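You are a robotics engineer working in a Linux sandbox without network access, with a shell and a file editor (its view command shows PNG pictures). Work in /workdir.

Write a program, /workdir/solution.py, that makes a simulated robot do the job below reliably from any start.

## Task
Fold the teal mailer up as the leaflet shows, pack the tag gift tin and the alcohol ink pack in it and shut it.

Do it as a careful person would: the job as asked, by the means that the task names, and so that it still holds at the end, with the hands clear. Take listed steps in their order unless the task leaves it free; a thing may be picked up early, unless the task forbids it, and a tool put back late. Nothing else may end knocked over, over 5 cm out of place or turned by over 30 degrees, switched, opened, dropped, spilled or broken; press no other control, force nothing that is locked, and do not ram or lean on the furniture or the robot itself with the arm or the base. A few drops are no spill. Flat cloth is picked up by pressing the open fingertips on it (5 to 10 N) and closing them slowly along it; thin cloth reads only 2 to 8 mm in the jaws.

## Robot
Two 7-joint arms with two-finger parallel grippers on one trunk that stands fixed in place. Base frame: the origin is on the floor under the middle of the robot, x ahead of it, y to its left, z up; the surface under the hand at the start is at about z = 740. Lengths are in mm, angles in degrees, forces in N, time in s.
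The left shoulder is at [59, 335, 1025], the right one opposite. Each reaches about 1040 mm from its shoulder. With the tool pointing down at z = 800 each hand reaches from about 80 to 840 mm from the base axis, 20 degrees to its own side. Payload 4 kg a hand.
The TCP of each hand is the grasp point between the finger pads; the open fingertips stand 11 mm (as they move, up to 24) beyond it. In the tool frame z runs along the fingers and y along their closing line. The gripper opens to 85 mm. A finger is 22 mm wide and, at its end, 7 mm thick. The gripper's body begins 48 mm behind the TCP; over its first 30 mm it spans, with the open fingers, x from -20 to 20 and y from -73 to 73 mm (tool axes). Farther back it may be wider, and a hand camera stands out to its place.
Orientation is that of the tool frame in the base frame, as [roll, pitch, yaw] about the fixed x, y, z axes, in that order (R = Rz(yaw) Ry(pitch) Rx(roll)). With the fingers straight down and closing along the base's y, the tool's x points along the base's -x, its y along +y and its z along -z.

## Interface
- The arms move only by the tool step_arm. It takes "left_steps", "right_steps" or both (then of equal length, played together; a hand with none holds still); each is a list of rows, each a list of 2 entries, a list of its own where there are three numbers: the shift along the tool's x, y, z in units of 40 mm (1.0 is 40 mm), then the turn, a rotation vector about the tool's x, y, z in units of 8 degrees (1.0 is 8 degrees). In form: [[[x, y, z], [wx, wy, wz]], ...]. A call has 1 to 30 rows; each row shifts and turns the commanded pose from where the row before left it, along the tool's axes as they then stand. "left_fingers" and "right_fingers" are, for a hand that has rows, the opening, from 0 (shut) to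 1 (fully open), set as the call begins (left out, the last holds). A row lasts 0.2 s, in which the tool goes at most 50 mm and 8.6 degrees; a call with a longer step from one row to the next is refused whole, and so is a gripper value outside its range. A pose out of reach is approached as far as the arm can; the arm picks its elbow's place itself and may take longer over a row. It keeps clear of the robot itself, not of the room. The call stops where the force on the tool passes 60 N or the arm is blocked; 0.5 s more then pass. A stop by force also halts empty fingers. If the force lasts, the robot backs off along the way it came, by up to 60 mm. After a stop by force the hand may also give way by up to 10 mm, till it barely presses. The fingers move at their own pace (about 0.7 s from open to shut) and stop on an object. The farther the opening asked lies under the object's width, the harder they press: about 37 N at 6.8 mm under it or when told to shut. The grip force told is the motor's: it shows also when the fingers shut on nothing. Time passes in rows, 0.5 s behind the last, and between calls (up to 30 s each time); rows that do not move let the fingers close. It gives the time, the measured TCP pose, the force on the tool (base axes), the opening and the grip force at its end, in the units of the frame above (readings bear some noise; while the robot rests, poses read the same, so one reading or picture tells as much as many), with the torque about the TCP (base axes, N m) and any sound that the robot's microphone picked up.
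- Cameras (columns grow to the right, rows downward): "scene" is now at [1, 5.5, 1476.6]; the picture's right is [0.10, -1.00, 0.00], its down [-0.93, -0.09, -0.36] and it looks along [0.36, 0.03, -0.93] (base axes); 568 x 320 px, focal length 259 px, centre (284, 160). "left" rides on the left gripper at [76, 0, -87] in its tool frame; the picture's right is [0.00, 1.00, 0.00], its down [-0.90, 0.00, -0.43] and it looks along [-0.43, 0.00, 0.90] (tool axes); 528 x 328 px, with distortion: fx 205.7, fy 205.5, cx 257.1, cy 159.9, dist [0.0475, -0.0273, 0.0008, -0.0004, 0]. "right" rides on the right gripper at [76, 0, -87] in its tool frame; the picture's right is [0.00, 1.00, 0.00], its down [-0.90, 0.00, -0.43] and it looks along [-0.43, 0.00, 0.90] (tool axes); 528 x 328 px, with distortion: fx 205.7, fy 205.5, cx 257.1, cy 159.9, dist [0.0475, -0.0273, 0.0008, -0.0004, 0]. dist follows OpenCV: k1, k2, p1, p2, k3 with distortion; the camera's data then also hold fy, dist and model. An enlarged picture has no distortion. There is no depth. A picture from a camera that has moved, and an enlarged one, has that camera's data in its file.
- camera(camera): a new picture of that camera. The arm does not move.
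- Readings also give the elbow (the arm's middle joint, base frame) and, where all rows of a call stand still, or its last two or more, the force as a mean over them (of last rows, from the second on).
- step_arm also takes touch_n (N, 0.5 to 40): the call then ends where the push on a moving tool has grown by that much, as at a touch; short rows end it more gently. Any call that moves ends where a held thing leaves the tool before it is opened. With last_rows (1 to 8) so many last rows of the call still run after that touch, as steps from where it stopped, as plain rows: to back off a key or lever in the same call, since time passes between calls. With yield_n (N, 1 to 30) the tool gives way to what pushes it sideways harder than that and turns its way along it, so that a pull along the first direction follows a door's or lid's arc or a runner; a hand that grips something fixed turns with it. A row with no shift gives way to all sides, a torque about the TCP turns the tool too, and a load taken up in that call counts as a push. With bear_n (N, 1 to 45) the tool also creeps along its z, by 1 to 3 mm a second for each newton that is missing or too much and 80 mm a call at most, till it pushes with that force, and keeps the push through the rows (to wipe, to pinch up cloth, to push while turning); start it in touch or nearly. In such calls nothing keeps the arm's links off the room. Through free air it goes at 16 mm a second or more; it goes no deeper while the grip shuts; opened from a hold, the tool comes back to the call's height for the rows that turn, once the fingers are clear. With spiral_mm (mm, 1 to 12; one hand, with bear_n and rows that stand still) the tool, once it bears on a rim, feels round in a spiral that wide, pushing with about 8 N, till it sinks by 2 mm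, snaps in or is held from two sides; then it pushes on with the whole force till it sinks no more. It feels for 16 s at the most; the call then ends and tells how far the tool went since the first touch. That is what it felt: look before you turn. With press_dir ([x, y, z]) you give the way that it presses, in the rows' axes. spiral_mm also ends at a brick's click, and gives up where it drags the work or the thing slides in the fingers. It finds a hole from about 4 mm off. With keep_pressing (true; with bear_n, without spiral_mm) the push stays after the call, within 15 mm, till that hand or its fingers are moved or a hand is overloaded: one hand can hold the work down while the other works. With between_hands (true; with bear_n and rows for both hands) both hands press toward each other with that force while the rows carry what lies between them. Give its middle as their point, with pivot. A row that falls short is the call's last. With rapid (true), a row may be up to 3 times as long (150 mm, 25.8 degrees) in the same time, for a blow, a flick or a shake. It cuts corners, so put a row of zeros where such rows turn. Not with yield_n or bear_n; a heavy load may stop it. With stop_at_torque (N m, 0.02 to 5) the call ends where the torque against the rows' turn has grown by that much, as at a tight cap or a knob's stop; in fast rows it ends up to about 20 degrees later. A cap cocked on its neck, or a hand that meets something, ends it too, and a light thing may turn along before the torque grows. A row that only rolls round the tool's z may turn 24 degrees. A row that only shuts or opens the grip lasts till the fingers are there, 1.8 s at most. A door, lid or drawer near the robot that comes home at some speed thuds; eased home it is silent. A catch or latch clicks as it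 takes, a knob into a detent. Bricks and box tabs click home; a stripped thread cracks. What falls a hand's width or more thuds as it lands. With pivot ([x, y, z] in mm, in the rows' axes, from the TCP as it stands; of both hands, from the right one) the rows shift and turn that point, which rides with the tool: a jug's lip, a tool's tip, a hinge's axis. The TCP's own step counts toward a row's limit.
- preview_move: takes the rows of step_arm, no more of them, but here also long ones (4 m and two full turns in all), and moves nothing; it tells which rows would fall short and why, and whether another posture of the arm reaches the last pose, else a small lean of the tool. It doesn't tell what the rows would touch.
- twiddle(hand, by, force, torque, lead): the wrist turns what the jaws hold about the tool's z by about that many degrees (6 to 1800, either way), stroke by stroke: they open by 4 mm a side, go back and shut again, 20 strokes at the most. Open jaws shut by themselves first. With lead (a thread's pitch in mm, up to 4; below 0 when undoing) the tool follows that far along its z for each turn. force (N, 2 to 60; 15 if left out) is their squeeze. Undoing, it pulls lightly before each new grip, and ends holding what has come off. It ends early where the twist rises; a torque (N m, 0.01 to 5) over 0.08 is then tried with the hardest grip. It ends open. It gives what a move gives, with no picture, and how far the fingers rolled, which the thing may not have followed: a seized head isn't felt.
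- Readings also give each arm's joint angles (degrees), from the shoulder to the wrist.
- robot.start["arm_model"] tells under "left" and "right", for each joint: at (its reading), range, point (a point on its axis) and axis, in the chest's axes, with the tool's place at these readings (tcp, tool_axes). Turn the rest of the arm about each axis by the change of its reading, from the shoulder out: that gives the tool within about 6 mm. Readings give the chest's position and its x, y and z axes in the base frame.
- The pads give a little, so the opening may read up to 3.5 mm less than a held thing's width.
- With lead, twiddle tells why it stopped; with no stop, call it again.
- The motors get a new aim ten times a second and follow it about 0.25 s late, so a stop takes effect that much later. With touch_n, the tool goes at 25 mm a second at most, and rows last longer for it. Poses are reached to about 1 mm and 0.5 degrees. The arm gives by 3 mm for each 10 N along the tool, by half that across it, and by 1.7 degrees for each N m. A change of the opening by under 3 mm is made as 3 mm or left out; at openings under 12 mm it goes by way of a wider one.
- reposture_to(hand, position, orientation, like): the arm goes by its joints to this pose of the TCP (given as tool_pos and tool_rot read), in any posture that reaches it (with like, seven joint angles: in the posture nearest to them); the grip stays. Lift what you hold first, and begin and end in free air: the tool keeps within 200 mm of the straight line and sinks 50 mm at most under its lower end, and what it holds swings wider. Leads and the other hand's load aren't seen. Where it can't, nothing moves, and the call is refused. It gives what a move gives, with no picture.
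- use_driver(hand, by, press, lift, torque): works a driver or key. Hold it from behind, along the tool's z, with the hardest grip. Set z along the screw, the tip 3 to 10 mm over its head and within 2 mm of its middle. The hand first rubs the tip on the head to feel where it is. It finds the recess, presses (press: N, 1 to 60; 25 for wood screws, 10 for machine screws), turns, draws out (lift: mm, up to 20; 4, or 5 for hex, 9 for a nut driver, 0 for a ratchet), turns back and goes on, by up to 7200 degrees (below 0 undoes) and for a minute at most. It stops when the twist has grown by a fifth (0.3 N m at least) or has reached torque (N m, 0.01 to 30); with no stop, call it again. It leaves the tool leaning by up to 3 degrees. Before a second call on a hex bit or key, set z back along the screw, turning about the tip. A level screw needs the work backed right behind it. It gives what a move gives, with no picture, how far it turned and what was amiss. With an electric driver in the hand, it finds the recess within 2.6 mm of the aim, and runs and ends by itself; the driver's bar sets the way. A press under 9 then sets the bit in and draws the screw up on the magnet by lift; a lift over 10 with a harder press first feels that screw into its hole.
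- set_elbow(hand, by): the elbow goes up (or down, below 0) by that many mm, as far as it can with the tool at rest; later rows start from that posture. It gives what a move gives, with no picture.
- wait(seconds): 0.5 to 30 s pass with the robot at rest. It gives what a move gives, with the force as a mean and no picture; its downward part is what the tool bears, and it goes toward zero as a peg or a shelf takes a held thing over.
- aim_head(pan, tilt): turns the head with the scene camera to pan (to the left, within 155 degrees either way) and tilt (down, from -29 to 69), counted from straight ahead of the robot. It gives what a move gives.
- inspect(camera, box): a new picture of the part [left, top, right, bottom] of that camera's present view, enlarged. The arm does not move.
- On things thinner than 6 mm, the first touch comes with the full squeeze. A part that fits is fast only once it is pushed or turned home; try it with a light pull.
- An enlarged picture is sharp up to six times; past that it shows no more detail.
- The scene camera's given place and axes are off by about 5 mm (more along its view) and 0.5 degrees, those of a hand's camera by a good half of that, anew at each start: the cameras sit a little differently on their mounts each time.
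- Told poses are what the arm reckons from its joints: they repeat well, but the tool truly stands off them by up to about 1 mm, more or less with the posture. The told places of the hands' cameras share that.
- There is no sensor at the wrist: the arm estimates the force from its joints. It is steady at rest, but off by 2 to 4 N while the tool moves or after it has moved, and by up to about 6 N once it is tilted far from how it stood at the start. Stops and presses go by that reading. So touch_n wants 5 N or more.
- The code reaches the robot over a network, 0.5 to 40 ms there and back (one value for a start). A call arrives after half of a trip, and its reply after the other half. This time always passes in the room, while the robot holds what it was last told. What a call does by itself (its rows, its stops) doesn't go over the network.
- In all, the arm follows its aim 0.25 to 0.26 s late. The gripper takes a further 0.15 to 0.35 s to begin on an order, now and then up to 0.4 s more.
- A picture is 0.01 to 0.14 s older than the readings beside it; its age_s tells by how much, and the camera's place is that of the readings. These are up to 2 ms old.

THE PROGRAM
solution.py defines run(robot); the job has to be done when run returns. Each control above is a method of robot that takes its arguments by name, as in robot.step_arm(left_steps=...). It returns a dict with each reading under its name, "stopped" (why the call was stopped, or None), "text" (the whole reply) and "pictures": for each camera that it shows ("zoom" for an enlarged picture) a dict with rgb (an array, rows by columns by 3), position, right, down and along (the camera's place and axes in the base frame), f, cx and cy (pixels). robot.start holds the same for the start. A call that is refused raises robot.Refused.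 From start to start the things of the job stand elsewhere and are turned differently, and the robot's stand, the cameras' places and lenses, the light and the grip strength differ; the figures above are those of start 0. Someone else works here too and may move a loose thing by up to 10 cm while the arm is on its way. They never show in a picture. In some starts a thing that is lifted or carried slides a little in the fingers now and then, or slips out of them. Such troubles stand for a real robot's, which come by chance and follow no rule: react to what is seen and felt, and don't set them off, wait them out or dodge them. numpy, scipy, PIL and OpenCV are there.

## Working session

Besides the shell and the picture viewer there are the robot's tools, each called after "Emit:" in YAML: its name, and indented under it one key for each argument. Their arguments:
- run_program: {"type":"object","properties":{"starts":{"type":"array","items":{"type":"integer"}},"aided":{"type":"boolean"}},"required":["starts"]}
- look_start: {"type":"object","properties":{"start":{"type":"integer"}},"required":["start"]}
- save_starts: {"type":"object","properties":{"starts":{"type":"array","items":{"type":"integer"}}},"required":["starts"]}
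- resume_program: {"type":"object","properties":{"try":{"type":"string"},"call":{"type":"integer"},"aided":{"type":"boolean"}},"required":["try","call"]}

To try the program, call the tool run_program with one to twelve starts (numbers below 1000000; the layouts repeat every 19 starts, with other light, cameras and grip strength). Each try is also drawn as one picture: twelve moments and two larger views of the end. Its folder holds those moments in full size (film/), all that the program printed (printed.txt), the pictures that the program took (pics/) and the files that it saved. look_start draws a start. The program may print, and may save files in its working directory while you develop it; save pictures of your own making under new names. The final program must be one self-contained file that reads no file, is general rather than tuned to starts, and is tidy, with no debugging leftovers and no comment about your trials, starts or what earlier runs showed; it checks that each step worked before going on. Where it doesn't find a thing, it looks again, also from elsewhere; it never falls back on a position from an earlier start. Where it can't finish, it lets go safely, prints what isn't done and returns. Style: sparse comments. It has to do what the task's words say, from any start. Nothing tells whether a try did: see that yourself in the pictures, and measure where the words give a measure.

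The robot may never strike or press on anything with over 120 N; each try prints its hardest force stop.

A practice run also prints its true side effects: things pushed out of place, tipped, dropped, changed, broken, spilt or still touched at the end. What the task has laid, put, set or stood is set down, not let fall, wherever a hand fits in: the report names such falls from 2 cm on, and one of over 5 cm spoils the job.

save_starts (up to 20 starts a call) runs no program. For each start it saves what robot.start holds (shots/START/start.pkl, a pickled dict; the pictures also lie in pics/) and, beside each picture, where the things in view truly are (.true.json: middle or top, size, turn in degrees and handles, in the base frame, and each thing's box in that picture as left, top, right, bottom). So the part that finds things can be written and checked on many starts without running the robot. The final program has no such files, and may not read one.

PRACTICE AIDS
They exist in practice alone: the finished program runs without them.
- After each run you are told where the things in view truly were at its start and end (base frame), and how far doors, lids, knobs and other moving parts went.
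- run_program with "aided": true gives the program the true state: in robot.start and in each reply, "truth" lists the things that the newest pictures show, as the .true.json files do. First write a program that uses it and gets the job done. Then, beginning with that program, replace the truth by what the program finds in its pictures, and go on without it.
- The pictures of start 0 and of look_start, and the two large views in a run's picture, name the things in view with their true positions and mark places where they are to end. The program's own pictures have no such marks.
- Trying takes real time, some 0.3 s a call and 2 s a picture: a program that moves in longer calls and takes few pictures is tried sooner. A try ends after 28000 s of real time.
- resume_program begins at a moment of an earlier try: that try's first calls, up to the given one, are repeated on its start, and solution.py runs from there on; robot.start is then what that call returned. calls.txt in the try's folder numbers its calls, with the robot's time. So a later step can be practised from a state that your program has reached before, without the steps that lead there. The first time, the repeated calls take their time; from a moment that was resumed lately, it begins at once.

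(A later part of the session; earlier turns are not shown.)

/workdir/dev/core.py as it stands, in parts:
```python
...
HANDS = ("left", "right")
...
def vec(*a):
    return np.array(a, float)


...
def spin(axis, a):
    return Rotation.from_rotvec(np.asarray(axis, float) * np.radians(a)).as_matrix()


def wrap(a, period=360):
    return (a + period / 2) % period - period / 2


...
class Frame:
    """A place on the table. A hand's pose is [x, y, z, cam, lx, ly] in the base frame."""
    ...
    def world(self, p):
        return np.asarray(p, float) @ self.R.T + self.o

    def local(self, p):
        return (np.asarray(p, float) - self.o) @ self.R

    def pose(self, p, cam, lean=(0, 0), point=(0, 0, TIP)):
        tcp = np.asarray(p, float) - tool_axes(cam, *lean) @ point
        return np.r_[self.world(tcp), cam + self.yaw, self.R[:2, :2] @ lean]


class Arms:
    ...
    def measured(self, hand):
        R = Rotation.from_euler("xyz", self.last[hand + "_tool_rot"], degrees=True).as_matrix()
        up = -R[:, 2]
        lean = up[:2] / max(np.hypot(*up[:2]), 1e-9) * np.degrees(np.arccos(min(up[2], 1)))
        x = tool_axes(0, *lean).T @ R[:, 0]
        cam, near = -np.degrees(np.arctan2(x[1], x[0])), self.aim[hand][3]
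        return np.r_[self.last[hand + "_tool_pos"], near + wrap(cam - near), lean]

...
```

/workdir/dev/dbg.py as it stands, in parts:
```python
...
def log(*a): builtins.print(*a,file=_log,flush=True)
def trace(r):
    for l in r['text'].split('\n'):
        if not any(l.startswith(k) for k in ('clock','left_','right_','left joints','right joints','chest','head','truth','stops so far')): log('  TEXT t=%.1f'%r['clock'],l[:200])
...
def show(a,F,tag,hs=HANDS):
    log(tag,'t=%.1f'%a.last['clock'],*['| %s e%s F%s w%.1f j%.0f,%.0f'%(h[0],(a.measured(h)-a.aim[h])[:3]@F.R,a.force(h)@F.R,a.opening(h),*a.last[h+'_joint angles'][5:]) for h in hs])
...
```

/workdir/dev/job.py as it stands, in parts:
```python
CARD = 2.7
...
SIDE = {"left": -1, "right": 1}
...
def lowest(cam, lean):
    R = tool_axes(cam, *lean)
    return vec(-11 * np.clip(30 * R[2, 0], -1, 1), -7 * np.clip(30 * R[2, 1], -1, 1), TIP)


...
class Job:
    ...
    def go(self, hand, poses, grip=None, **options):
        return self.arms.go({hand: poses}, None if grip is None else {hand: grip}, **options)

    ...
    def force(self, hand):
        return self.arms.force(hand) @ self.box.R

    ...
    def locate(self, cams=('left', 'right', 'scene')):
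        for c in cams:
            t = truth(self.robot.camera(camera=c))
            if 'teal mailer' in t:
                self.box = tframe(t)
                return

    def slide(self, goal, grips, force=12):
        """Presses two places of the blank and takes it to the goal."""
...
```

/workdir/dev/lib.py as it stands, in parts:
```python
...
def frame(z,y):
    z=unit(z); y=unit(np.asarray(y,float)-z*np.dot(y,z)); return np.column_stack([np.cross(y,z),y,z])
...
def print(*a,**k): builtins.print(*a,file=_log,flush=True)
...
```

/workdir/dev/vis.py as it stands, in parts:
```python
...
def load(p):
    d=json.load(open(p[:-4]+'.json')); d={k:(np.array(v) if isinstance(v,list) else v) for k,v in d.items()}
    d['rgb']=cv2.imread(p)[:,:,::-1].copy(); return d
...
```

View /workdir/runs/025_start2/film.png

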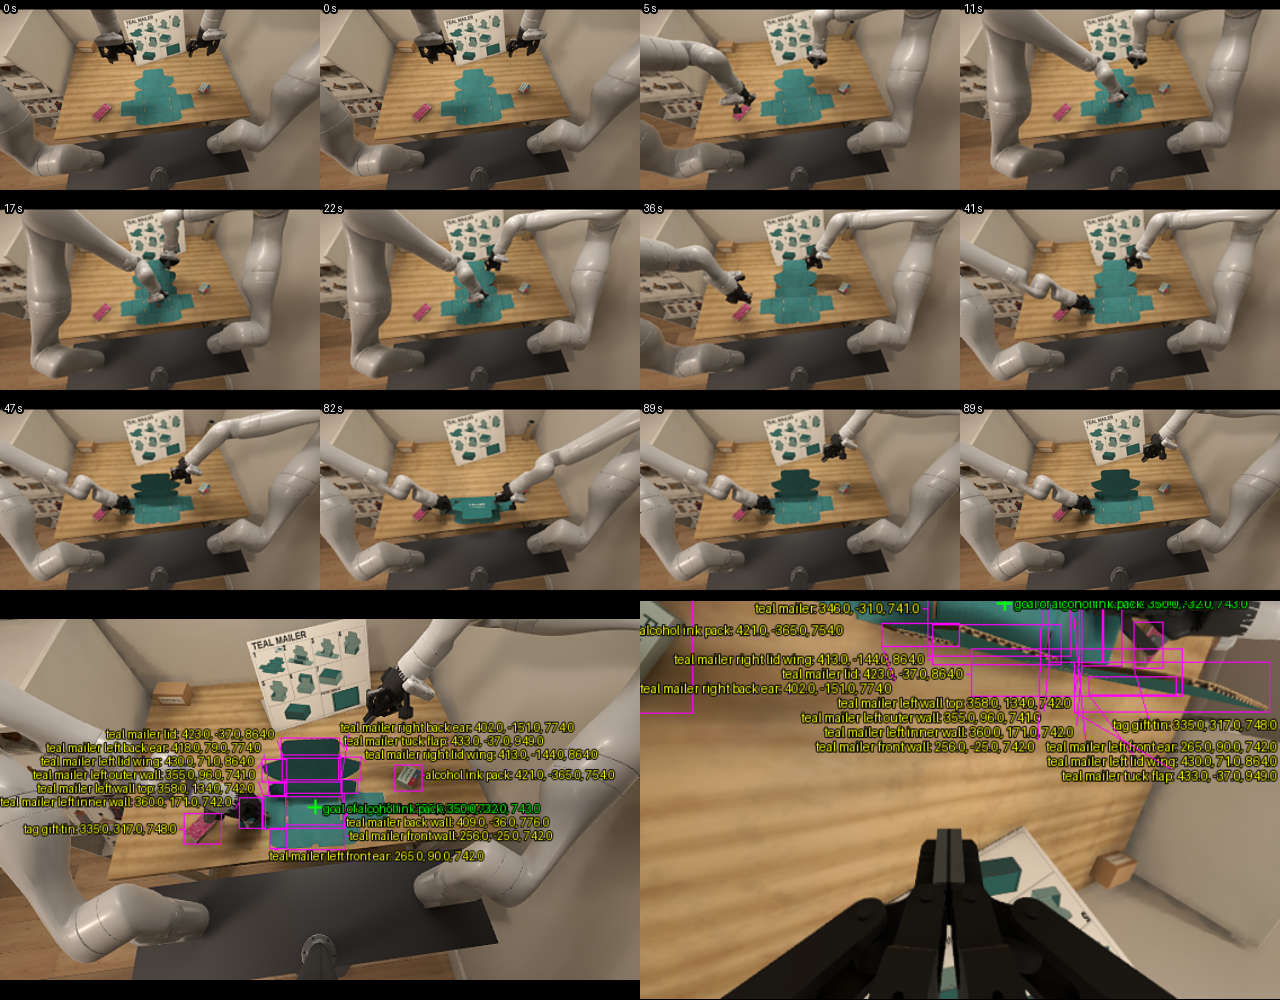

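```bash
cd /workdir; ls; ls dev; cat dev/core.py; cat dev/job.py
```

```text
dev
pics
runs
shots
solution.py
start0
view
core.py
dbg.py
e1.py
e2.py
e3.py
e4.py
e5.py
e6.py
g
geo.py
job.py
kin.py
lg
lib.py
mk
r.py
sh.py
vis.py
import cv2
import numpy as np
from scipy.spatial.transform import Rotation

TABLE = 740.0
TIP = 24.2
HANDS = ("left", "right")
X, Y, Z = np.eye(3)


def vec(*a):
    return np.array(a, float)


def sin(a):
    return np.sin(np.radians(a))


def cos(a):
    return np.cos(np.radians(a))


def spin(axis, a):
    return Rotation.from_rotvec(np.asarray(axis, float) * np.radians(a)).as_matrix()


def wrap(a, period=360):
    return (a + period / 2) % period - period / 2


def tool_axes(cam, lx, ly):
    """Fingers down, hand camera toward the azimuth cam, the hand's top leaning by (lx, ly) degrees."""
    return spin((-ly, lx, 0), 1) @ spin(Z, cam) @ np.diag([1.0, -1.0, -1.0])


def tip_length(opening):
    return TIP - 13.2 * (opening / 85) ** 2.5


class Frame:
    """A place on the table. A hand's pose is [x, y, z, cam, lx, ly] in the base frame."""

    def __init__(self, x, y, yaw):
        self.yaw, self.o, self.R = yaw, vec(x, y, TABLE), spin(Z, yaw)

    def world(self, p):
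        return np.asarray(p, float) @ self.R.T + self.o

    def local(self, p):
        return (np.asarray(p, float) - self.o) @ self.R

    def pose(self, p, cam, lean=(0, 0), point=(0, 0, TIP)):
        tcp = np.asarray(p, float) - tool_axes(cam, *lean) @ point
        return np.r_[self.world(tcp), cam + self.yaw, self.R[:2, :2] @ lean]


class Arms:
    def __init__(self, robot):
        self.robot, self.last = robot, robot.start
        self.aim = {"left": vec(0, 0, 0, -180, 0, 0), "right": vec(0, 0, 0, -180, 0, 0)}
        for hand in HANDS:
            self.aim[hand] = self.measured(hand)

    def measured(self, hand):
        R = Rotation.from_euler("xyz", self.last[hand + "_tool_rot"], degrees=True).as_matrix()
        up = -R[:, 2]
        lean = up[:2] / max(np.hypot(*up[:2]), 1e-9) * np.degrees(np.arccos(min(up[2], 1)))
        x = tool_axes(0, *lean).T @ R[:, 0]
        cam, near = -np.degrees(np.arctan2(x[1], x[0])), self.aim[hand][3]
        return np.r_[self.last[hand + "_tool_pos"], near + wrap(cam - near), lean]

    def force(self, hand):
        return np.array(self.last[hand + "_ft_force"])

    def opening(self, hand):
        return self.last[hand + "_gripper_width"]

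    def rows(self, hand, path):
        rows = []
        for a, b in zip([self.aim[hand], *path], path):
            Ra, Rb = tool_axes(*a[3:]), tool_axes(*b[3:])
            turn = np.degrees(Rotation.from_matrix(Ra.T @ Rb).as_rotvec())
            rows.append([(Ra.T @ (b[:3] - a[:3]) / 40).tolist(), (turn / 8).tolist()])
        return rows

    def go(self, ways, grip=None, speed=35, rest=0, **options):
        """Moves the hands through their poses together, at speed mm a row. False if that was cut short."""
        grip = grip or {}
        ways = {h: np.vstack([self.aim[h], ways.get(h, self.aim[h])]) for h in {*ways, *grip}}
        n = max(map(len, ways.values()))
        ways = {h: np.vstack([w, *[w[-1]] * (n - len(w))]) for h, w in ways.items()}
        paths = {h: [] for h in ways}
        for i in range(n - 1):
            steps = [w[i + 1] - w[i] for w in ways.values()]
            k = max(max(np.linalg.norm(d[:3]) / speed, np.linalg.norm(d[3:]) / 7.5) for d in steps)
            for h, w in ways.items():
                paths[h] += list(np.linspace(w[i], w[i + 1], int(np.ceil(max(k, 0.5))) + 1)[1:])
        paths = {h: p + [p[-1]] * rest for h, p in paths.items()}
        for i in range(0, max(map(len, paths.values())), 30):
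            call = {h + "_steps": self.rows(h, p[i:i + 30]) for h, p in paths.items()}
            call.update({h + "_fingers": float(np.clip(w / 85, 0, 1)) for h, w in grip.items()})
            watch(self, {h: p[i:i + 30] for h, p in paths.items()}, grip)
            self.last = self.robot.step_arm(**call, **options)
            trace(self.last)
            if self.last["stopped"] or "out of reach" in self.last["text"]:
                for h in paths:
                    self.aim[h] = self.measured(h)
                raise SystemExit
            for h, p in paths.items():
                self.aim[h] = p[i:i + 30][-1]
        return True


CARD = 2.7
HALF = CARD / 2
SIDE = {"left": -1, "right": 1}
OTHER = {"left": "right", "right": "left"}


def azimuth(hand, cam):
    """cam is given for the right hand; the left hand gets its mirror image."""
    return cam if hand == "right" else -180 - cam


def lowest(cam, lean):
    R = tool_axes(cam, *lean)
    return vec(-11 * np.clip(30 * R[2, 0], -1, 1), -7 * np.clip(30 * R[2, 1], -1, 1), TIP)


def leading(cam, way, opening=0):
    """The fingertips' edge that leads when the hand moves the given way."""
    x, y, _ = np.round(way @ tool_axes(cam, 0, 0))
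    return vec(11 * x, (7 + opening / 2) * y, tip_length(opening))


class Job:
    def __init__(self, robot):
        self.robot, self.arms = robot, Arms(robot)
        self.box = None

    def go(self, hand, poses, grip=None, **options):
        return self.arms.go({hand: poses}, None if grip is None else {hand: grip}, **options)

    def shifted(self, hand, by):
        return self.arms.aim[hand] + np.r_[self.box.R @ by, 0, 0, 0]

    def force(self, hand):
        return self.arms.force(hand) @ self.box.R

    def lag(self, hand):
        return (self.arms.measured(hand) - self.arms.aim[hand])[:3] @ self.box.R

    def rise(self, hand, z):
        if self.arms.aim[hand][2] < TABLE + TIP + z:
            self.go(hand, self.shifted(hand, Z * (TABLE + TIP + z - self.arms.aim[hand][2])))

    def stand_by(self, left=-90, right=-90, z=140):
        """Takes both hands out to their own sides and turns them there."""
        for hand in HANDS:
            self.arms.aim[hand] = self.arms.measured(hand)
        cams = {"left": left, "right": right}
        ways = {}
        for hand in HANDS:
            now, goal = self.arms.aim[hand], self.box.pose((SIDE[hand] * 260, -30, z), cams[hand])
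            high = max(now[2], goal[2])
            ways[hand] = [np.r_[now[:2], high, now[3:]], np.r_[goal[:2], high, now[3], 0, 0], goal]
        self.arms.go(ways, {"left": 0, "right": 0}, speed=45)

    def hold(self, hand, place, cam, lean, force=(0, 0, 20), height=110):
        """Pins the card to the table with the shut fingers."""
        p, point = vec(*place, CARD), lowest(cam, lean)
        up = -tool_axes(0, *lean)[:, 2]
        self.go(hand, [self.box.pose(p + h * up, cam, lean, point) for h in (height, 8)], 0)
        tare = self.force(hand)
        self.go(hand, self.box.pose(p - 4 * Z, cam, lean, point), speed=5)
        for _ in range(3):
            miss = self.force(hand) - tare - force
            if np.abs(miss).max() > 2.5:
                self.go(hand, self.shifted(hand, np.clip(miss / (2.6, 2.6, 3.5), -4, 4)), speed=4)
        show(self.arms, self.box, 'hold', [hand])

    def let_go(self, hand, height=110):
        up = -tool_axes(*self.arms.aim[hand][3:])[:, 2]
        self.go(hand, [self.arms.aim[hand] + np.r_[h * up, 0, 0, 0] for h in (14, height)])

    def at_edge(self, hinge, out, length, angle, cam, lean=(0, 0), over=0):
        """The pose that meets a flap's edge at that angle, the fingertips reaching past it by over."""
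        along, inner = out * cos(angle) + Z * sin(angle), Z * cos(angle) - out * sin(angle)
        down = tool_axes(cam, *lean)[:, 2]
        p = hinge + length * along - HALF * inner + over * (down if down @ inner < 0 else -along)
        return self.box.pose(p, cam, lean, leading(cam, -out))

    def pry(self, hand, hinge, out, length, cam, push, top, rows, sag=0):
        """Lifts a flat flap by the friction of the fingertips against its edge."""
        normal = tool_axes(cam, 0, 0)[:, 0]
        normal *= np.sign(normal @ out)

        def at(angle, depth, dz=0):
            shift = self.box.R @ (-depth * spin(np.cross(out, Z), angle) @ normal + dz * Z)
            return self.at_edge(hinge, out, length, angle, cam) + np.r_[shift, 0, 0, 0]

        self.go(hand, [at(0, -5, 50), at(0, -5, 5)], 0)
        tare = self.force(hand)
        self.go(hand, at(0, -5, -2), speed=3)
        dz = self.arms.measured(hand)[2] - at(0, 0)[2]
        self.go(hand, at(0, 3, dz - 0.6), speed=3)
        felt = (self.force(hand) - tare) @ normal
        depth = 3 + np.clip((push - felt) / 1.8, -2, 7)
        log('  pry felt %.1f lag %.1f depth %.1f' % (felt, self.lag(hand) @ normal, depth))
        arc = [at(a, depth + sag * min(a / 25, 1), dz) for a in np.linspace(0, top, rows + 1)]
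        self.go(hand, [at(0, depth, dz - 0.6), *arc], speed=40)
        angles(self.arms, self.box, 'pried', [hand], [hand])
        self.go(hand, at(top, -14), speed=12)

    def locate(self, cams=('left', 'right', 'scene')):
        for c in cams:
            t = truth(self.robot.camera(camera=c))
            if 'teal mailer' in t:
                self.box = tframe(t)
                return

    def slide(self, goal, grips, force=12):
        """Presses two places of the blank and takes it to the goal."""
        start, table = self.box, Frame(0, 0, 0)
        leans = {h: (0, -10 * SIDE[h]) for h in HANDS}

        def poses(frame, z):
            return {h: table.pose(table.local(frame.world((*grips[h], CARD + z[h]))), -180, leans[h], lowest(-180, leans[h])) for h in HANDS}

        z = {h: 8 for h in HANDS}
        high = poses(start, {h: 90 for h in HANDS})
        self.arms.go({h: [high[h], p] for h, p in poses(start, z).items()}, {h: 0 for h in HANDS})
        tare = {h: self.arms.force(h)[2] for h in HANDS}
        z = {h: -3 for h in HANDS}
        self.arms.go(poses(start, z), speed=5)
        z = {h: z[h] + np.clip((self.arms.force(h)[2] - tare[h] - force) / 2.8, -4, 2) for h in HANDS}
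        show(self.arms, table, 'press')
        turn = wrap(goal.yaw - start.yaw)
        steps = [poses(Frame(*(start.o + s * (goal.o - start.o))[:2], start.yaw + s * turn), z) for s in np.linspace(0, 1, 2 + int(abs(turn) / 6))]
        self.arms.go({h: [p[h] for p in steps] for h in HANDS}, speed=10)
        show(self.arms, table, 'slid')
        self.arms.go({h: [self.arms.measured(h) + vec(0, 0, dz, 0, 0, 0) for dz in (3, 100)] for h in HANDS})
        self.locate()
        log('slide from', start.o, start.yaw, 'goal', goal.o, goal.yaw, 'got', self.box.o, self.box.yaw)

    def fold_front(self):
        self.stand_by()
        self.locate()
        self.hold("left", (0, 25), -90, (-26, 0), (0, 4, 24))
        hinge = vec(24, -56.5, HALF)
        for i in range(5):
            self.pry("right", hinge, -Y, 68.5, -90, 12, 42, 6)
            t = angles(self.arms, self.box, 'free')
            self.locate(['right'])
            if t.get('FW', 0) > 8:
                break
        else:
            raise SystemExit
        hinge = hinge + 25 * X
        B = lambda a, L=68.5: self.at_edge(hinge, -Y, L, a, -90, (np.interp(a, [14, 90], [0, 22]), np.interp(a, [14, 40, 90], [-12, -20, 0])), np.interp(a, [14, 30], [9, 12]))
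        self.go("right", [B(25, 85), B(14, 80), B(14)], speed=15)
        self.go("right", [B(a) for a in np.linspace(14, 140, 14)], speed=20); angles(self.arms, self.box, 'top', hs=['right'])
        self.robot.wait(seconds=30)
        self.go("right", [B(a) for a in np.linspace(140, 60, 10)], speed=20); angles(self.arms, self.box, 'rest')
        self.rise("right", 130)
        self.let_go("left", 130)

    def fold_back(self):
        self.stand_by()
        self.go("right", self.box.pose((150, 200, 100), -109))
        self.locate()
        self.hold("left", (27, 20), -90, (-15, 0), (-1, -2, 20))
        hinge = vec(97, 56.5, HALF)
        for i in range(4):
            self.pry("right", hinge, Y, 164.7, -109, 7, 40, 8, 1)
            t = angles(self.arms, self.box, 'free')
            if t.get('BW', 0) > 5:
                break
        else:
            raise SystemExit
        hinge = vec(101, 56.5, HALF)
        B = lambda a, L=160: self.at_edge(hinge, Y, L, a, -90, (np.interp(a, [10, 40], [0, 30]), 0), np.interp(a, [6, 12, 80, 110], [14, 15, 15, 30]))
        self.go("right", [B(20, 190), B(6, 175), B(6)], speed=15)
        cur = 6
        for top in (30, 60, 95):
            self.go("right", [B(a) for a in np.linspace(cur, top, 6)[1:]], speed=25); t = angles(self.arms, self.box, top, hs=['right']); cur = top
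            if top == 30 and t.get('BW', 0) < 15: raise SystemExit
        self.go("right", [B(a) for a in np.linspace(95, 35, 8)] + [B(35, 175)], speed=25); angles(self.arms, self.box, 'rest')
        self.let_go("left", 120)
        self.go("left", [self.box.pose((-260, -10, 130), c, (-10, 0)) for c in (-90, 180)])
        self.hold("left", (-160, -10), 180, (-30, 0), (0, 0, 20))
        self.go("right", B(35), speed=15)
        cur = 35
        for top in (90, 120, 140, 147):
            self.go("right", [B(a) for a in np.linspace(cur, top, 6)[1:]], speed=25); t = angles(self.arms, self.box, top, hs=['right']); cur = top
        self.robot.wait(seconds=30)
        self.go("right", [B(a) for a in np.linspace(145, 65, 8)] + [B(65, 230)], speed=25)
        self.go("right", self.shifted("right", 150 * X))
        self.let_go("left", 130)
        angles(self.arms, self.box, 'rest', ['scene', 'right'])
```

```bash
cd /workdir; cat dev/dbg.py; cat dev/r.py; cat dev/mk; cat dev/lg; cat dev/g; cat dev/geo.py; cat dev/kin.py; cat dev/vis.py; cat dev/sh.py
```

```text
import builtins, pickle
np.set_printoptions(precision=1, suppress=True, linewidth=200)
_log=open('log.txt','w'); NCALL=[0]
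def log(*a): builtins.print(*a,file=_log,flush=True)
def trace(r):
    for l in r['text'].split('\n'):
        if not any(l.startswith(k) for k in ('clock','left_','right_','left joints','right joints','chest','head','truth','stops so far')): log('  TEXT t=%.1f'%r['clock'],l[:200])
def truth(r): return {t['name']:t for t in r.get('truth',[])} if not isinstance(r.get('truth'),dict) else {t['name']:t for t in r['truth']['things']}
def short(n): return ''.join(w[0] for w in n.split()[2:]).upper() if n not in('teal mailer lid',) else 'LID'
def tframe(t): m=t['teal mailer']; return Frame(m['centre'][0],m['centre'][1],m['yaw'])
def show(a,F,tag,hs=HANDS):
    log(tag,'t=%.1f'%a.last['clock'],*['| %s e%s F%s w%.1f j%.0f,%.0f'%(h[0],(a.measured(h)-a.aim[h])[:3]@F.R,a.force(h)@F.R,a.opening(h),*a.last[h+'_joint angles'][5:]) for h in hs])
def angles(a,F,tag,cams=('right',),hs=()):
    t={}
    for c in cams: t.update(truth(a.robot.camera(camera=c)))
    s=' '.join(('%s=%.0f' if abs(x['now'])>5 else '%s=%.1f')%(short(n),x['now']) for n,x in sorted(t.items()) if 'now' in x and abs(x['now'])>0.45)
    if 'teal mailer' in t:
        m=t['teal mailer']; s+=' M%s y%d t%d'%(F.local(m['centre']),m['yaw'],m['tilt'])
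    log(' >>',tag,'t=%.1f'%a.last['clock'],s,*['| %s e%s F%s'%(h[0],(a.measured(h)-a.aim[h])[:3]@F.R,a.force(h)@F.R) for h in hs]); return {short(n):x['now'] for n,x in t.items() if 'now' in x}
from scipy.spatial import cKDTree
def _box(x0,x1,y0,y1,z0,z1,s=4):
    g=[np.linspace(a,b,max(2,int(abs(b-a)/s)+1)) for a,b in((x0,x1),(y0,y1),(z0,z1))]
    P=np.stack(np.meshgrid(*g,indexing='ij'),-1); m=np.zeros(P.shape[:3],bool)
    m[[0,-1]]=1;m[:,[0,-1]]=1;m[:,:,[0,-1]]=1; return P[m]
def cyl(r,z0,z1):
    a,z=np.meshgrid(np.linspace(0,6.28,50),np.arange(z0,z1,5)); return np.stack([r*np.cos(a),r*np.sin(a),z],-1).reshape(-1,3)
def _hand(w=0):
    f=w/85; tip=24.2-13.2*f**2.5; o=w/2; P=[]
    for s in (1,-1):
        P+=[_box(-11,11,s*o,s*(o+7),tip-6,tip),_box(-11,11,s*o,s*(o+12),tip-37,tip-6)]
        for z in np.arange(-85,tip-29,4):
            y=np.interp(z,[-85,-65,-50,-25,-15,-5],[42,62,55,38,25,12])*(1-f)+f*np.interp(z,[-85,-65,-48,-35,-20],[42,66,74,70,55])
            x=13 if z>-30 else 19.5
            P.append(_box(-x,x,s*(0 if z<-48 else o*(z+48)/(tip+19)),s*y,z,z+.1))
    P+=[cyl(38,-140,-85),cyl(46,-300,-140),_box(65,98,-14,14,-115,-83),_box(37,70,-10,10,-120,-105),_box(37,78,-50,50,-170,-138)]
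    return np.vstack(P)
_HC={}
def watch(a,paths,grip):
    n=max(map(len,paths.values())); best=(1e9,0)
    for i in sorted({*range(0,n,2),n-1}):
        P=[]
        for h in HANDS:
            w=int(round(grip.get(h,a.opening(h))/17))*17
            if w not in _HC: _HC[w]=_hand(w)[::3]
            q=paths[h][i] if h in paths else a.aim[h]; P.append(_HC[w]@tool_axes(*q[3:]).T+q[:3])
        if np.linalg.norm(P[0].mean(0)-P[1].mean(0))<330: best=min(best,(cKDTree(P[0]).query(P[1],distance_upper_bound=25)[0].min(),i))
    if best[0]<20: log('  NEAR t=%.1f hands %.0f mm at row %d/%d'%(a.last['clock'],*best,n))

def run(robot):
    j=Job(robot); j.locate(['scene','left','right'])
    try:
        for s in STEPS: log('==',s); eval('j.'+s)
    except SystemExit: log('ABORT')
#!/bin/bash
cd /workdir/dev; (cat core.py dbg.py job.py r.py; python3 -c "import sys; print('STEPS=',sys.argv[1:])" "$@") > ../solution.py
#!/bin/bash
d=$(ls -d /workdir/runs/* | sort -V | tail -1); [ -n "$1" ] && [ "$1" != "-" ] && d=$(ls -d /workdir/runs/$1*|tail -1)
cat $d/log.txt | cut -c1-220 | sed 's/  */ /g; s/\[ /[/g'; cat $d/printed.txt | tail -15
#!/bin/bash
(echo "import sys; sys.path.insert(0,'/workdir/dev'); from geo import *"; cat) | python3 -
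import numpy as np, cv2, pickle, sys
sys.path.insert(0,'/workdir/dev')
from scipy.spatial import cKDTree
from scipy.spatial.transform import Rotation as Rot
from kin import Arm
np.set_printoptions(precision=0,suppress=True,linewidth=200)
A=lambda *a: np.array(a,float)
def unit(v): v=np.asarray(v,float); return v/np.linalg.norm(v)
def rot(axis,deg): return Rot.from_rotvec(unit(axis)*np.radians(deg)).as_matrix()
X,Y,Z=np.eye(3)
def T(R=np.eye(3),p=(0,0,0)):
    M=np.eye(4); M[:3,:3]=R; M[:3,3]=p; return M
def tool(cam,du=0,dv=0):
    "cam: azimuth of the hand camera (0=+u, -90=front); du,dv: lean of the top"
    return Rot.from_rotvec(np.radians([-dv,du,0])).as_matrix()@rot(Z,cam)@np.diag([1.,-1,-1])
def at(R,p,off=(0,0,24.2)): return T(R,np.asarray(p,float)-R@np.asarray(off,float))
def box(x0,x1,y0,y1,z0,z1,s=4):
    g=[np.linspace(a,b,max(2,int(abs(b-a)/s)+1)) for a,b in((x0,x1),(y0,y1),(z0,z1))]
    P=np.stack(np.meshgrid(*g,indexing='ij'),-1); m=np.zeros(P.shape[:3],bool)
    m[[0,-1]]=1;m[:,[0,-1]]=1;m[:,:,[0,-1]]=1; return P[m]
def cyl(r,z0,z1):
    a,z=np.meshgrid(np.linspace(0,6.28,50),np.arange(z0,z1,5)); return np.stack([r*np.cos(a),r*np.sin(a),z],-1).reshape(-1,3)
def hand(w=0):
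    f=w/85; tip=24.2-13.2*f**2.5; o=w/2; P=[]
    for s in (1,-1):
        P+=[box(-11,11,s*o,s*(o+7),tip-6,tip),box(-11,11,s*o,s*(o+12),tip-37,tip-6)]
        for z in np.arange(-85,tip-29,4):
            y=np.interp(z,[-85,-65,-50,-25,-15,-5],[42,62,55,38,25,12])*(1-f)+f*np.interp(z,[-85,-65,-48,-35,-20],[42,66,74,70,55])
            x=13 if z>-30 else 19.5
            P.append(box(-x,x,s*(0 if z<-48 else o*(z+48)/(tip+19)),s*y,z,z+.1))
    P+=[cyl(38,-140,-85),cyl(46,-300,-140),box(65,98,-14,14,-115,-83),box(37,70,-10,10,-120,-105),box(37,78,-50,50,-170,-138)]
    return np.vstack(P)
def hinge(p,ax,a): return T(rot(ax,a),p)@T(p=-np.asarray(p,float))
def panels(fw=0,bw=0,lid=0,tuck=0,fe=(0,0),be=(0,0),wing=(0,0),ow=(0,0),top=(0,0),iw=(0,0)):
    h=1.35; R=lambda a,b,c,d:[(a,c),(b,c),(b,d),(a,d)]
    F=hinge((0,-56.5,h),-X,fw);B=hinge((0,56.5,h),X,bw);L=B@hinge((0,125.4,h),X,lid);K=L@hinge((0,235.2,h),X,tuck)
    o={'base':(np.eye(4),R(-93.3,93.3,-56.5,56.5)),'fw':(F,R(-89.8,89.8,-125,-56.5)),'bw':(B,R(-89.8,89.8,56.5,125.4)),'lid':(L,R(-82,82,125.4,235.2)),'tuck':(K,R(-77,77,235.2,297))}
    for i,s in enumerate((-1,1)):
        n='LR'[i]; m=lambda q,t=1:[(s*u,t*v) for u,v in q]; ear=[(89.8,59),(141,60),(141,108),(117,121),(89.8,122.5)]
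        O=hinge((s*93.3,0,h),-s*Y,ow[i]);W=O@hinge((s*162.4,0,h),-s*Y,top[i]);I=W@hinge((s*169.1,0,h),-s*Y,iw[i])
        o.update({n+'fe':(F@hinge((s*89.8,0,h),-s*Y,fe[i]),m(ear,-1)),n+'be':(B@hinge((s*89.8,0,h),-s*Y,be[i]),m(ear)),
          n+'wing':(L@hinge((s*82,0,h),-s*Y,wing[i]),m([(82,127),(100,131),(120,146),(141,172),(141,206),(82,226)])),
          n+'ow':(O,m(R(93.3,162.4,-57.5,57.5))),n+'top':(W,m(R(162.4,169.1,-55,55))),n+'iw':(I,m(R(169.1,236,-53,53)))})
    return o
def pdist(P,M,poly):
    Q=(P-M[:3,3])@M[:3,:3]; a=np.array(poly,float); b=np.roll(a,-1,0); e=b-a
    d=Q[:,None,:2]-a; t=np.clip((d*e).sum(-1)/(e*e).sum(-1),0,1); r=np.linalg.norm(d-t[...,None]*e,axis=-1).min(1)
    c=e[:,0]*d[...,1]-e[:,1]*d[...,0]; r[(c>=0).all(1)|(c<=0).all(1)]=0
    return np.hypot(r,np.maximum(abs(Q[:,2]-1.35)-1.35,0))
S=pickle.load(open('/workdir/shots/10/start.pkl','rb')); ARM={h:Arm(S,h) for h in('left','right')}
def check(tag,left=None,right=None,lw=0,rw=0,xc=400,yc=0,skip=18,q=None,**ang):
    M=T(rot(Z,-90),[xc,yc,740]); out=[tag]; PP=[]; pn=panels(**ang)
    for h,G,w in(('left',left,lw),('right',right,rw)):
        if G is None: continue
        Hn=hand(w); P=Hn@G[:3,:3].T+G[:3,3]; Pb=P[Hn[:,2]<Hn[:,2].max()-skip]
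        d=sorted((pdist(Pb,*v).min(),k) for k,v in pn.items())[:2]
        a=ARM[h]; best=None
        for j7 in(-120,0,120):
            q0=a.at.copy(); q0[6]=j7; r=a.ik(M@G,q0)
            if best is None or r[1]+abs(r[0][6])*.01<best[1]+abs(best[0][6])*.01: best=r
        J=(best[2]-M[:3,3])@M[:3,:3]; seg=np.vstack([np.linspace(J[i],J[i+1],12) for i in(3,4,5)])
        PP.append((P,seg))
        out.append('| %s '%h[0]+' '.join('%s %.0f'%(k,v) for v,k in d)+' tbl %.0f ik %.0f j6 %.0f j7 %.0f wr%s'%(Pb[:,2].min(),best[1],best[0][5],best[0][6],best[2][5]))
    if len(PP)==2:
        (P,s),(Q,t)=PP; out.append('| hh %.0f'%min(cKDTree(P).query(Q)[0].min(),cKDTree(P).query(t)[0].min()-48,cKDTree(Q).query(s)[0].min()-48,cKDTree(s).query(t)[0].min()-96))
    print(*out)
def low(R): return A(-11*np.clip(R[2,0]*30,-1,1),-7*np.clip(R[2,1]*30,-1,1),24.2)
def hp(uv,cam,du,dv,z=2.7): R=tool(cam,du,dv); return at(R,(*uv,z),low(R))
H0=hand(0); H0=H0[H0[:,2]<6][::3]
def clear(G,pns,Hn=H0,ign=('base',)):
    P=Hn@G[:3,:3].T+G[:3,3]
    return min(P[:,2].min()+10,*[pdist(P,*v).min() for pn in pns for k,v in pn.items() if k not in ign and abs(v[0][2,2])<.99])
def search(f,lo,hi,n=300):
    lo,hi=A(*lo),A(*hi); r=np.random.default_rng(0); xs=[lo+(hi-lo)*r.random(len(lo)) for _ in range(n)]; best=max((f(x),tuple(x)) for x in xs)
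    for i in range(n):
        x=np.clip(np.array(best[1])+(hi-lo)*r.normal(size=len(lo))*.08,lo,hi); best=max(best,(f(x),tuple(x)))
    print('%.0f'%best[0],np.array(best[1])); return best[1]
import numpy as np, pickle
from scipy.spatial.transform import Rotation as Rot
class Arm:
    def __init__(s,start,h):
        m=start['arm_model'][h]; s.h=h; s.at=np.array(m['at']); s.rng=np.array(m['range'])
        s.C=np.eye(4); s.C[:3,3]=start['chest position']
        s.p=np.array(m['point']); s.a=np.array(m['axis']); s.a/=np.linalg.norm(s.a,axis=1)[:,None]
        s.T0=np.eye(4); s.T0[:3,:3]=Rot.from_matrix(np.array(m['tool_axes']).T).as_matrix(); s.T0[:3,3]=m['tcp']
        s.K=[np.array([[0,-a[2],a[1]],[a[2],0,-a[0]],[-a[1],a[0],0]]) for a in s.a]
    def fk(s,q):
        M=s.C.copy(); P=[];Ax=[]
        for i,d in enumerate(np.radians(q-s.at)):
            P.append(M[:3,:3]@s.p[i]+M[:3,3]); Ax.append(M[:3,:3]@s.a[i])
            E=np.eye(4); K=s.K[i]; E[:3,:3]=np.eye(3)+np.sin(d)*K+(1-np.cos(d))*K@K; E[:3,3]=s.p[i]-E[:3,:3]@s.p[i]; M=M@E
        return M@s.T0,np.array(P),np.array(Ax)
    def ik(s,G,q,n=40,pull=0.15):
        q=np.array(q,float); lo,hi=s.rng.T; mid=(lo+hi)/2; half=(hi-lo)/2
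        for it in range(n):
            M,P,Ax=s.fk(q)
            e=np.r_[G[:3,3]-M[:3,3],300*Rot.from_matrix(G[:3,:3]@M[:3,:3].T).as_rotvec()]
            J=np.vstack([np.cross(Ax,M[:3,3]-P).T,300*Ax.T])
            Ji=J.T@np.linalg.inv(J@J.T+100*np.eye(6))
            x=(q-mid)/half; g=-np.sign(x)*np.maximum(abs(x)-0.8,0)*2
            el=np.r_[np.cross(Ax[:3],P[3]-P[:3])[:,2],0,0,0,0]/400*pull
            k=min(1,60/max(np.linalg.norm(e),1e-9))
            dq=Ji@e*k+(np.eye(7)-Ji@J)@(g+el)*(0.5 if it<n-5 else 0)
            q=np.clip(q+np.degrees(dq),lo,hi)
        M,P,_=s.fk(q)
        return q,np.linalg.norm(G[:3,3]-M[:3,3])+5*np.degrees(Rot.from_matrix(G[:3,:3]@M[:3,:3].T).magnitude()),P
import json,glob,cv2,numpy as np
def load(p):
    d=json.load(open(p[:-4]+'.json')); d={k:(np.array(v) if isinstance(v,list) else v) for k,v in d.items()}
    d['rgb']=cv2.imread(p)[:,:,::-1].copy(); return d
def project(pic,P):
    d=np.asarray(P,float)-pic['position']; z=d@pic['along']; x=d@pic['right']/z; y=d@pic['down']/z
    if 'dist' in pic:
        k1,k2,p1,p2,k3=pic['dist']; r=x*x+y*y; g=1+r*(k1+r*(k2+r*k3))
        x,y=x*g+2*p1*x*y+p2*(r+2*x*x),y*g+p1*(r+2*y*y)+2*p2*x*y
    return np.stack([pic['cx']+pic['f']*x,pic['cy']+pic.get('fy',pic['f'])*y],-1)
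def ortho(pic,M,u0,u1,v0,v1,s,h=2.5):
    u,v=np.meshgrid(np.arange(u0,u1,1/s),np.arange(v1,v0,-1/s))
    P=np.stack([u,v,0*u+h],-1)@M[:3,:3].T+M[:3,3]
    q=(project(pic,P)-0.5).astype('f4')
    return cv2.remap(pic['rgb'],q[...,0],q[...,1],cv2.INTER_CUBIC)
def sheet(files,out,cols=3,scale=1):
    ims=[cv2.imread(f) for f in files]
    h=max(i.shape[0] for i in ims); w=max(i.shape[1] for i in ims)
    o=[]
    for f,i in zip(files,ims):
        c=np.zeros((h,w,3),'u1'); c[:i.shape[0],:i.shape[1]]=i
        cv2.putText(c,f.split('/')[-1][:-4],(4,14),0,0.5,(0,255,255),1); o.append(c)
    while len(o)%cols: o.append(o[0]*0)
    im=np.vstack([np.hstack(o[i:i+cols]) for i in range(0,len(o),cols)])
    cv2.imwrite(out,cv2.resize(im,None,fx=scale,fy=scale,interpolation=cv2.INTER_AREA if scale<1 else cv2.INTER_CUBIC))
import sys,glob
sys.path.insert(0,'/workdir/dev')
from vis import sheet
run=sys.argv[1]; pat=sys.argv[2] if len(sys.argv)>2 else '*'
d=sorted(glob.glob('/workdir/runs/%s*'%('' if run=='-' else run)),key=lambda x:int(x.split('/')[-1].split('_')[0]))[-1]
f=sorted(sum([glob.glob(d+'/pics/'+p+'.png') for p in pat.split(',')],[]))
f=[x for x in f if not x.split('/')[-1].startswith('000_')]
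if len(sys.argv)>5: f=eval('f[%s]'%sys.argv[5])
print(d,len(f))
sheet(f,'/workdir/view/a.png',int(sys.argv[3]) if len(sys.argv)>3 else 3,float(sys.argv[4]) if len(sys.argv)>4 else 1)
```

View /workdir/start0/pics/000_scene.png

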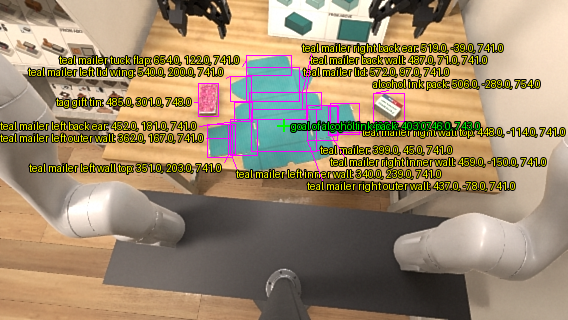

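```bash
cd /workdir; python3 - <<'E'
import re
s=open('dev/dbg.py').read()
s=s.replace("def trace(r):\n","def trace(r):\n    NCALL[0]+=1\n    for h in HANDS:\n        if abs(r[h+'_elbow'][1])>520 and abs(r[h+'_elbow'][1]-EL.get(h,0))>15: log('  ELBOW t=%.1f'%r['clock'],h,np.array(r[h+'_elbow'])); EL[h]=r[h+'_elbow'][1]\n").replace("NCALL=[0]","NCALL=[0]; EL={}")
open('dev/dbg.py','w').write(s)
s=open('dev/job.py').read()
a=s.index("    def slide("); b=s.index("    def fold_front")
s=s[:a]+'''    def slide(self, goal, force=12, speed=10, reach=105):
        """Presses two places of the blank and takes it to the goal."""
        start, table = self.box, Frame(0, 0, 0)
        turn = wrap(goal.yaw - start.yaw)
        way = spin(Z, -turn / 2) @ -Y @ start.R
        grips = {h: vec(0, 15, CARD) + SIDE[h] * reach * way for h in HANDS}
        leans = {h: (0, -8 * SIDE[h]) for h in HANDS}

        def poses(frame, z):
            return {h: table.pose(table.local(frame.world(grips[h] + Z * z[h])), -180, leans[h], lowest(-180, leans[h])) for h in HANDS}

        z = {h: 8 for h in HANDS}
        high = poses(start, {h: 90 for h in HANDS})
        self.arms.go({h: [high[h], p] for h, p in poses(start, z).items()}, {h: 0 for h in HANDS})
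        tare = {h: self.arms.force(h)[2] for h in HANDS}
        z = {h: -3 for h in HANDS}
        self.arms.go(poses(start, z), speed=5)
        show(self.arms, table, 'press')
        z = {h: z[h] + np.clip((self.arms.force(h)[2] - tare[h] - force) / 2.8, -4, 3) for h in HANDS}
        steps = [poses(Frame(*(start.o + s * (goal.o - start.o))[:2], start.yaw + s * turn), z) for s in np.linspace(0, 1, 2 + int(abs(turn) / 10))]
        self.arms.go({h: [p[h] for p in steps] for h in HANDS}, speed=speed)
        show(self.arms, table, 'slid')
        self.arms.go({h: [self.arms.measured(h) + vec(0, 0, dz, 0, 0, 0) for dz in (3, 100)] for h in HANDS})
        self.locate()
        log('slide from', start.o, start.yaw, 'goal', goal.o, goal.yaw, 'got', self.box.o, self.box.yaw)

'''+s[b:]
open('dev/job.py','w').write(s)
E
dev/mk 'slide(Frame(330,0,-90),6,25)' 'slide(Frame(330,0,-120),6,25)' 'slide(Frame(330,0,-90),12,25)' 'slide(Frame(370,0,-90),6,10)' 'slide(Frame(320,0,-90),18,25)' 'slide(Frame(340,10,-90),6,10)'; python3 -c "
import json;d=json.load(open('/workdir/shots/10/pics/000_scene.true.json'));d=d if isinstance(d,list) else d['things']
for t in d[:4]:print(t)"
```

```text
{'name': 'teal mailer', 'centre': [390.0, 22.0, 741.0], 'size': [186.0, 113.0, 3.0], 'yaw': -80.0, 'tilt': 0, 'foot_top_z': [740.0, 743.0], 'box': [257, 153, 318, 189]}
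{'name': 'tag gift tin', 'centre': [386.0, 327.0, 748.0], 'size': [117.0, 57.0, 17.0], 'yaw': -40.0, 'tilt': 0, 'foot_top_z': [740.0, 757.0], 'box': [173, 146, 213, 181]}
{'name': 'teal mailer inside', 'top': [393.0, 23.0, 743.0], 'size': [142.0, 86.0], 'yaw': -80.0}
{'name': 'alcohol ink pack', 'centre': [401.0, -374.0, 754.0], 'size': [74.0, 55.0, 28.0], 'yaw': -28.0, 'tilt': 0, 'foot_top_z': [740.0, 768.0], 'box': [398, 160, 426, 190]}
```

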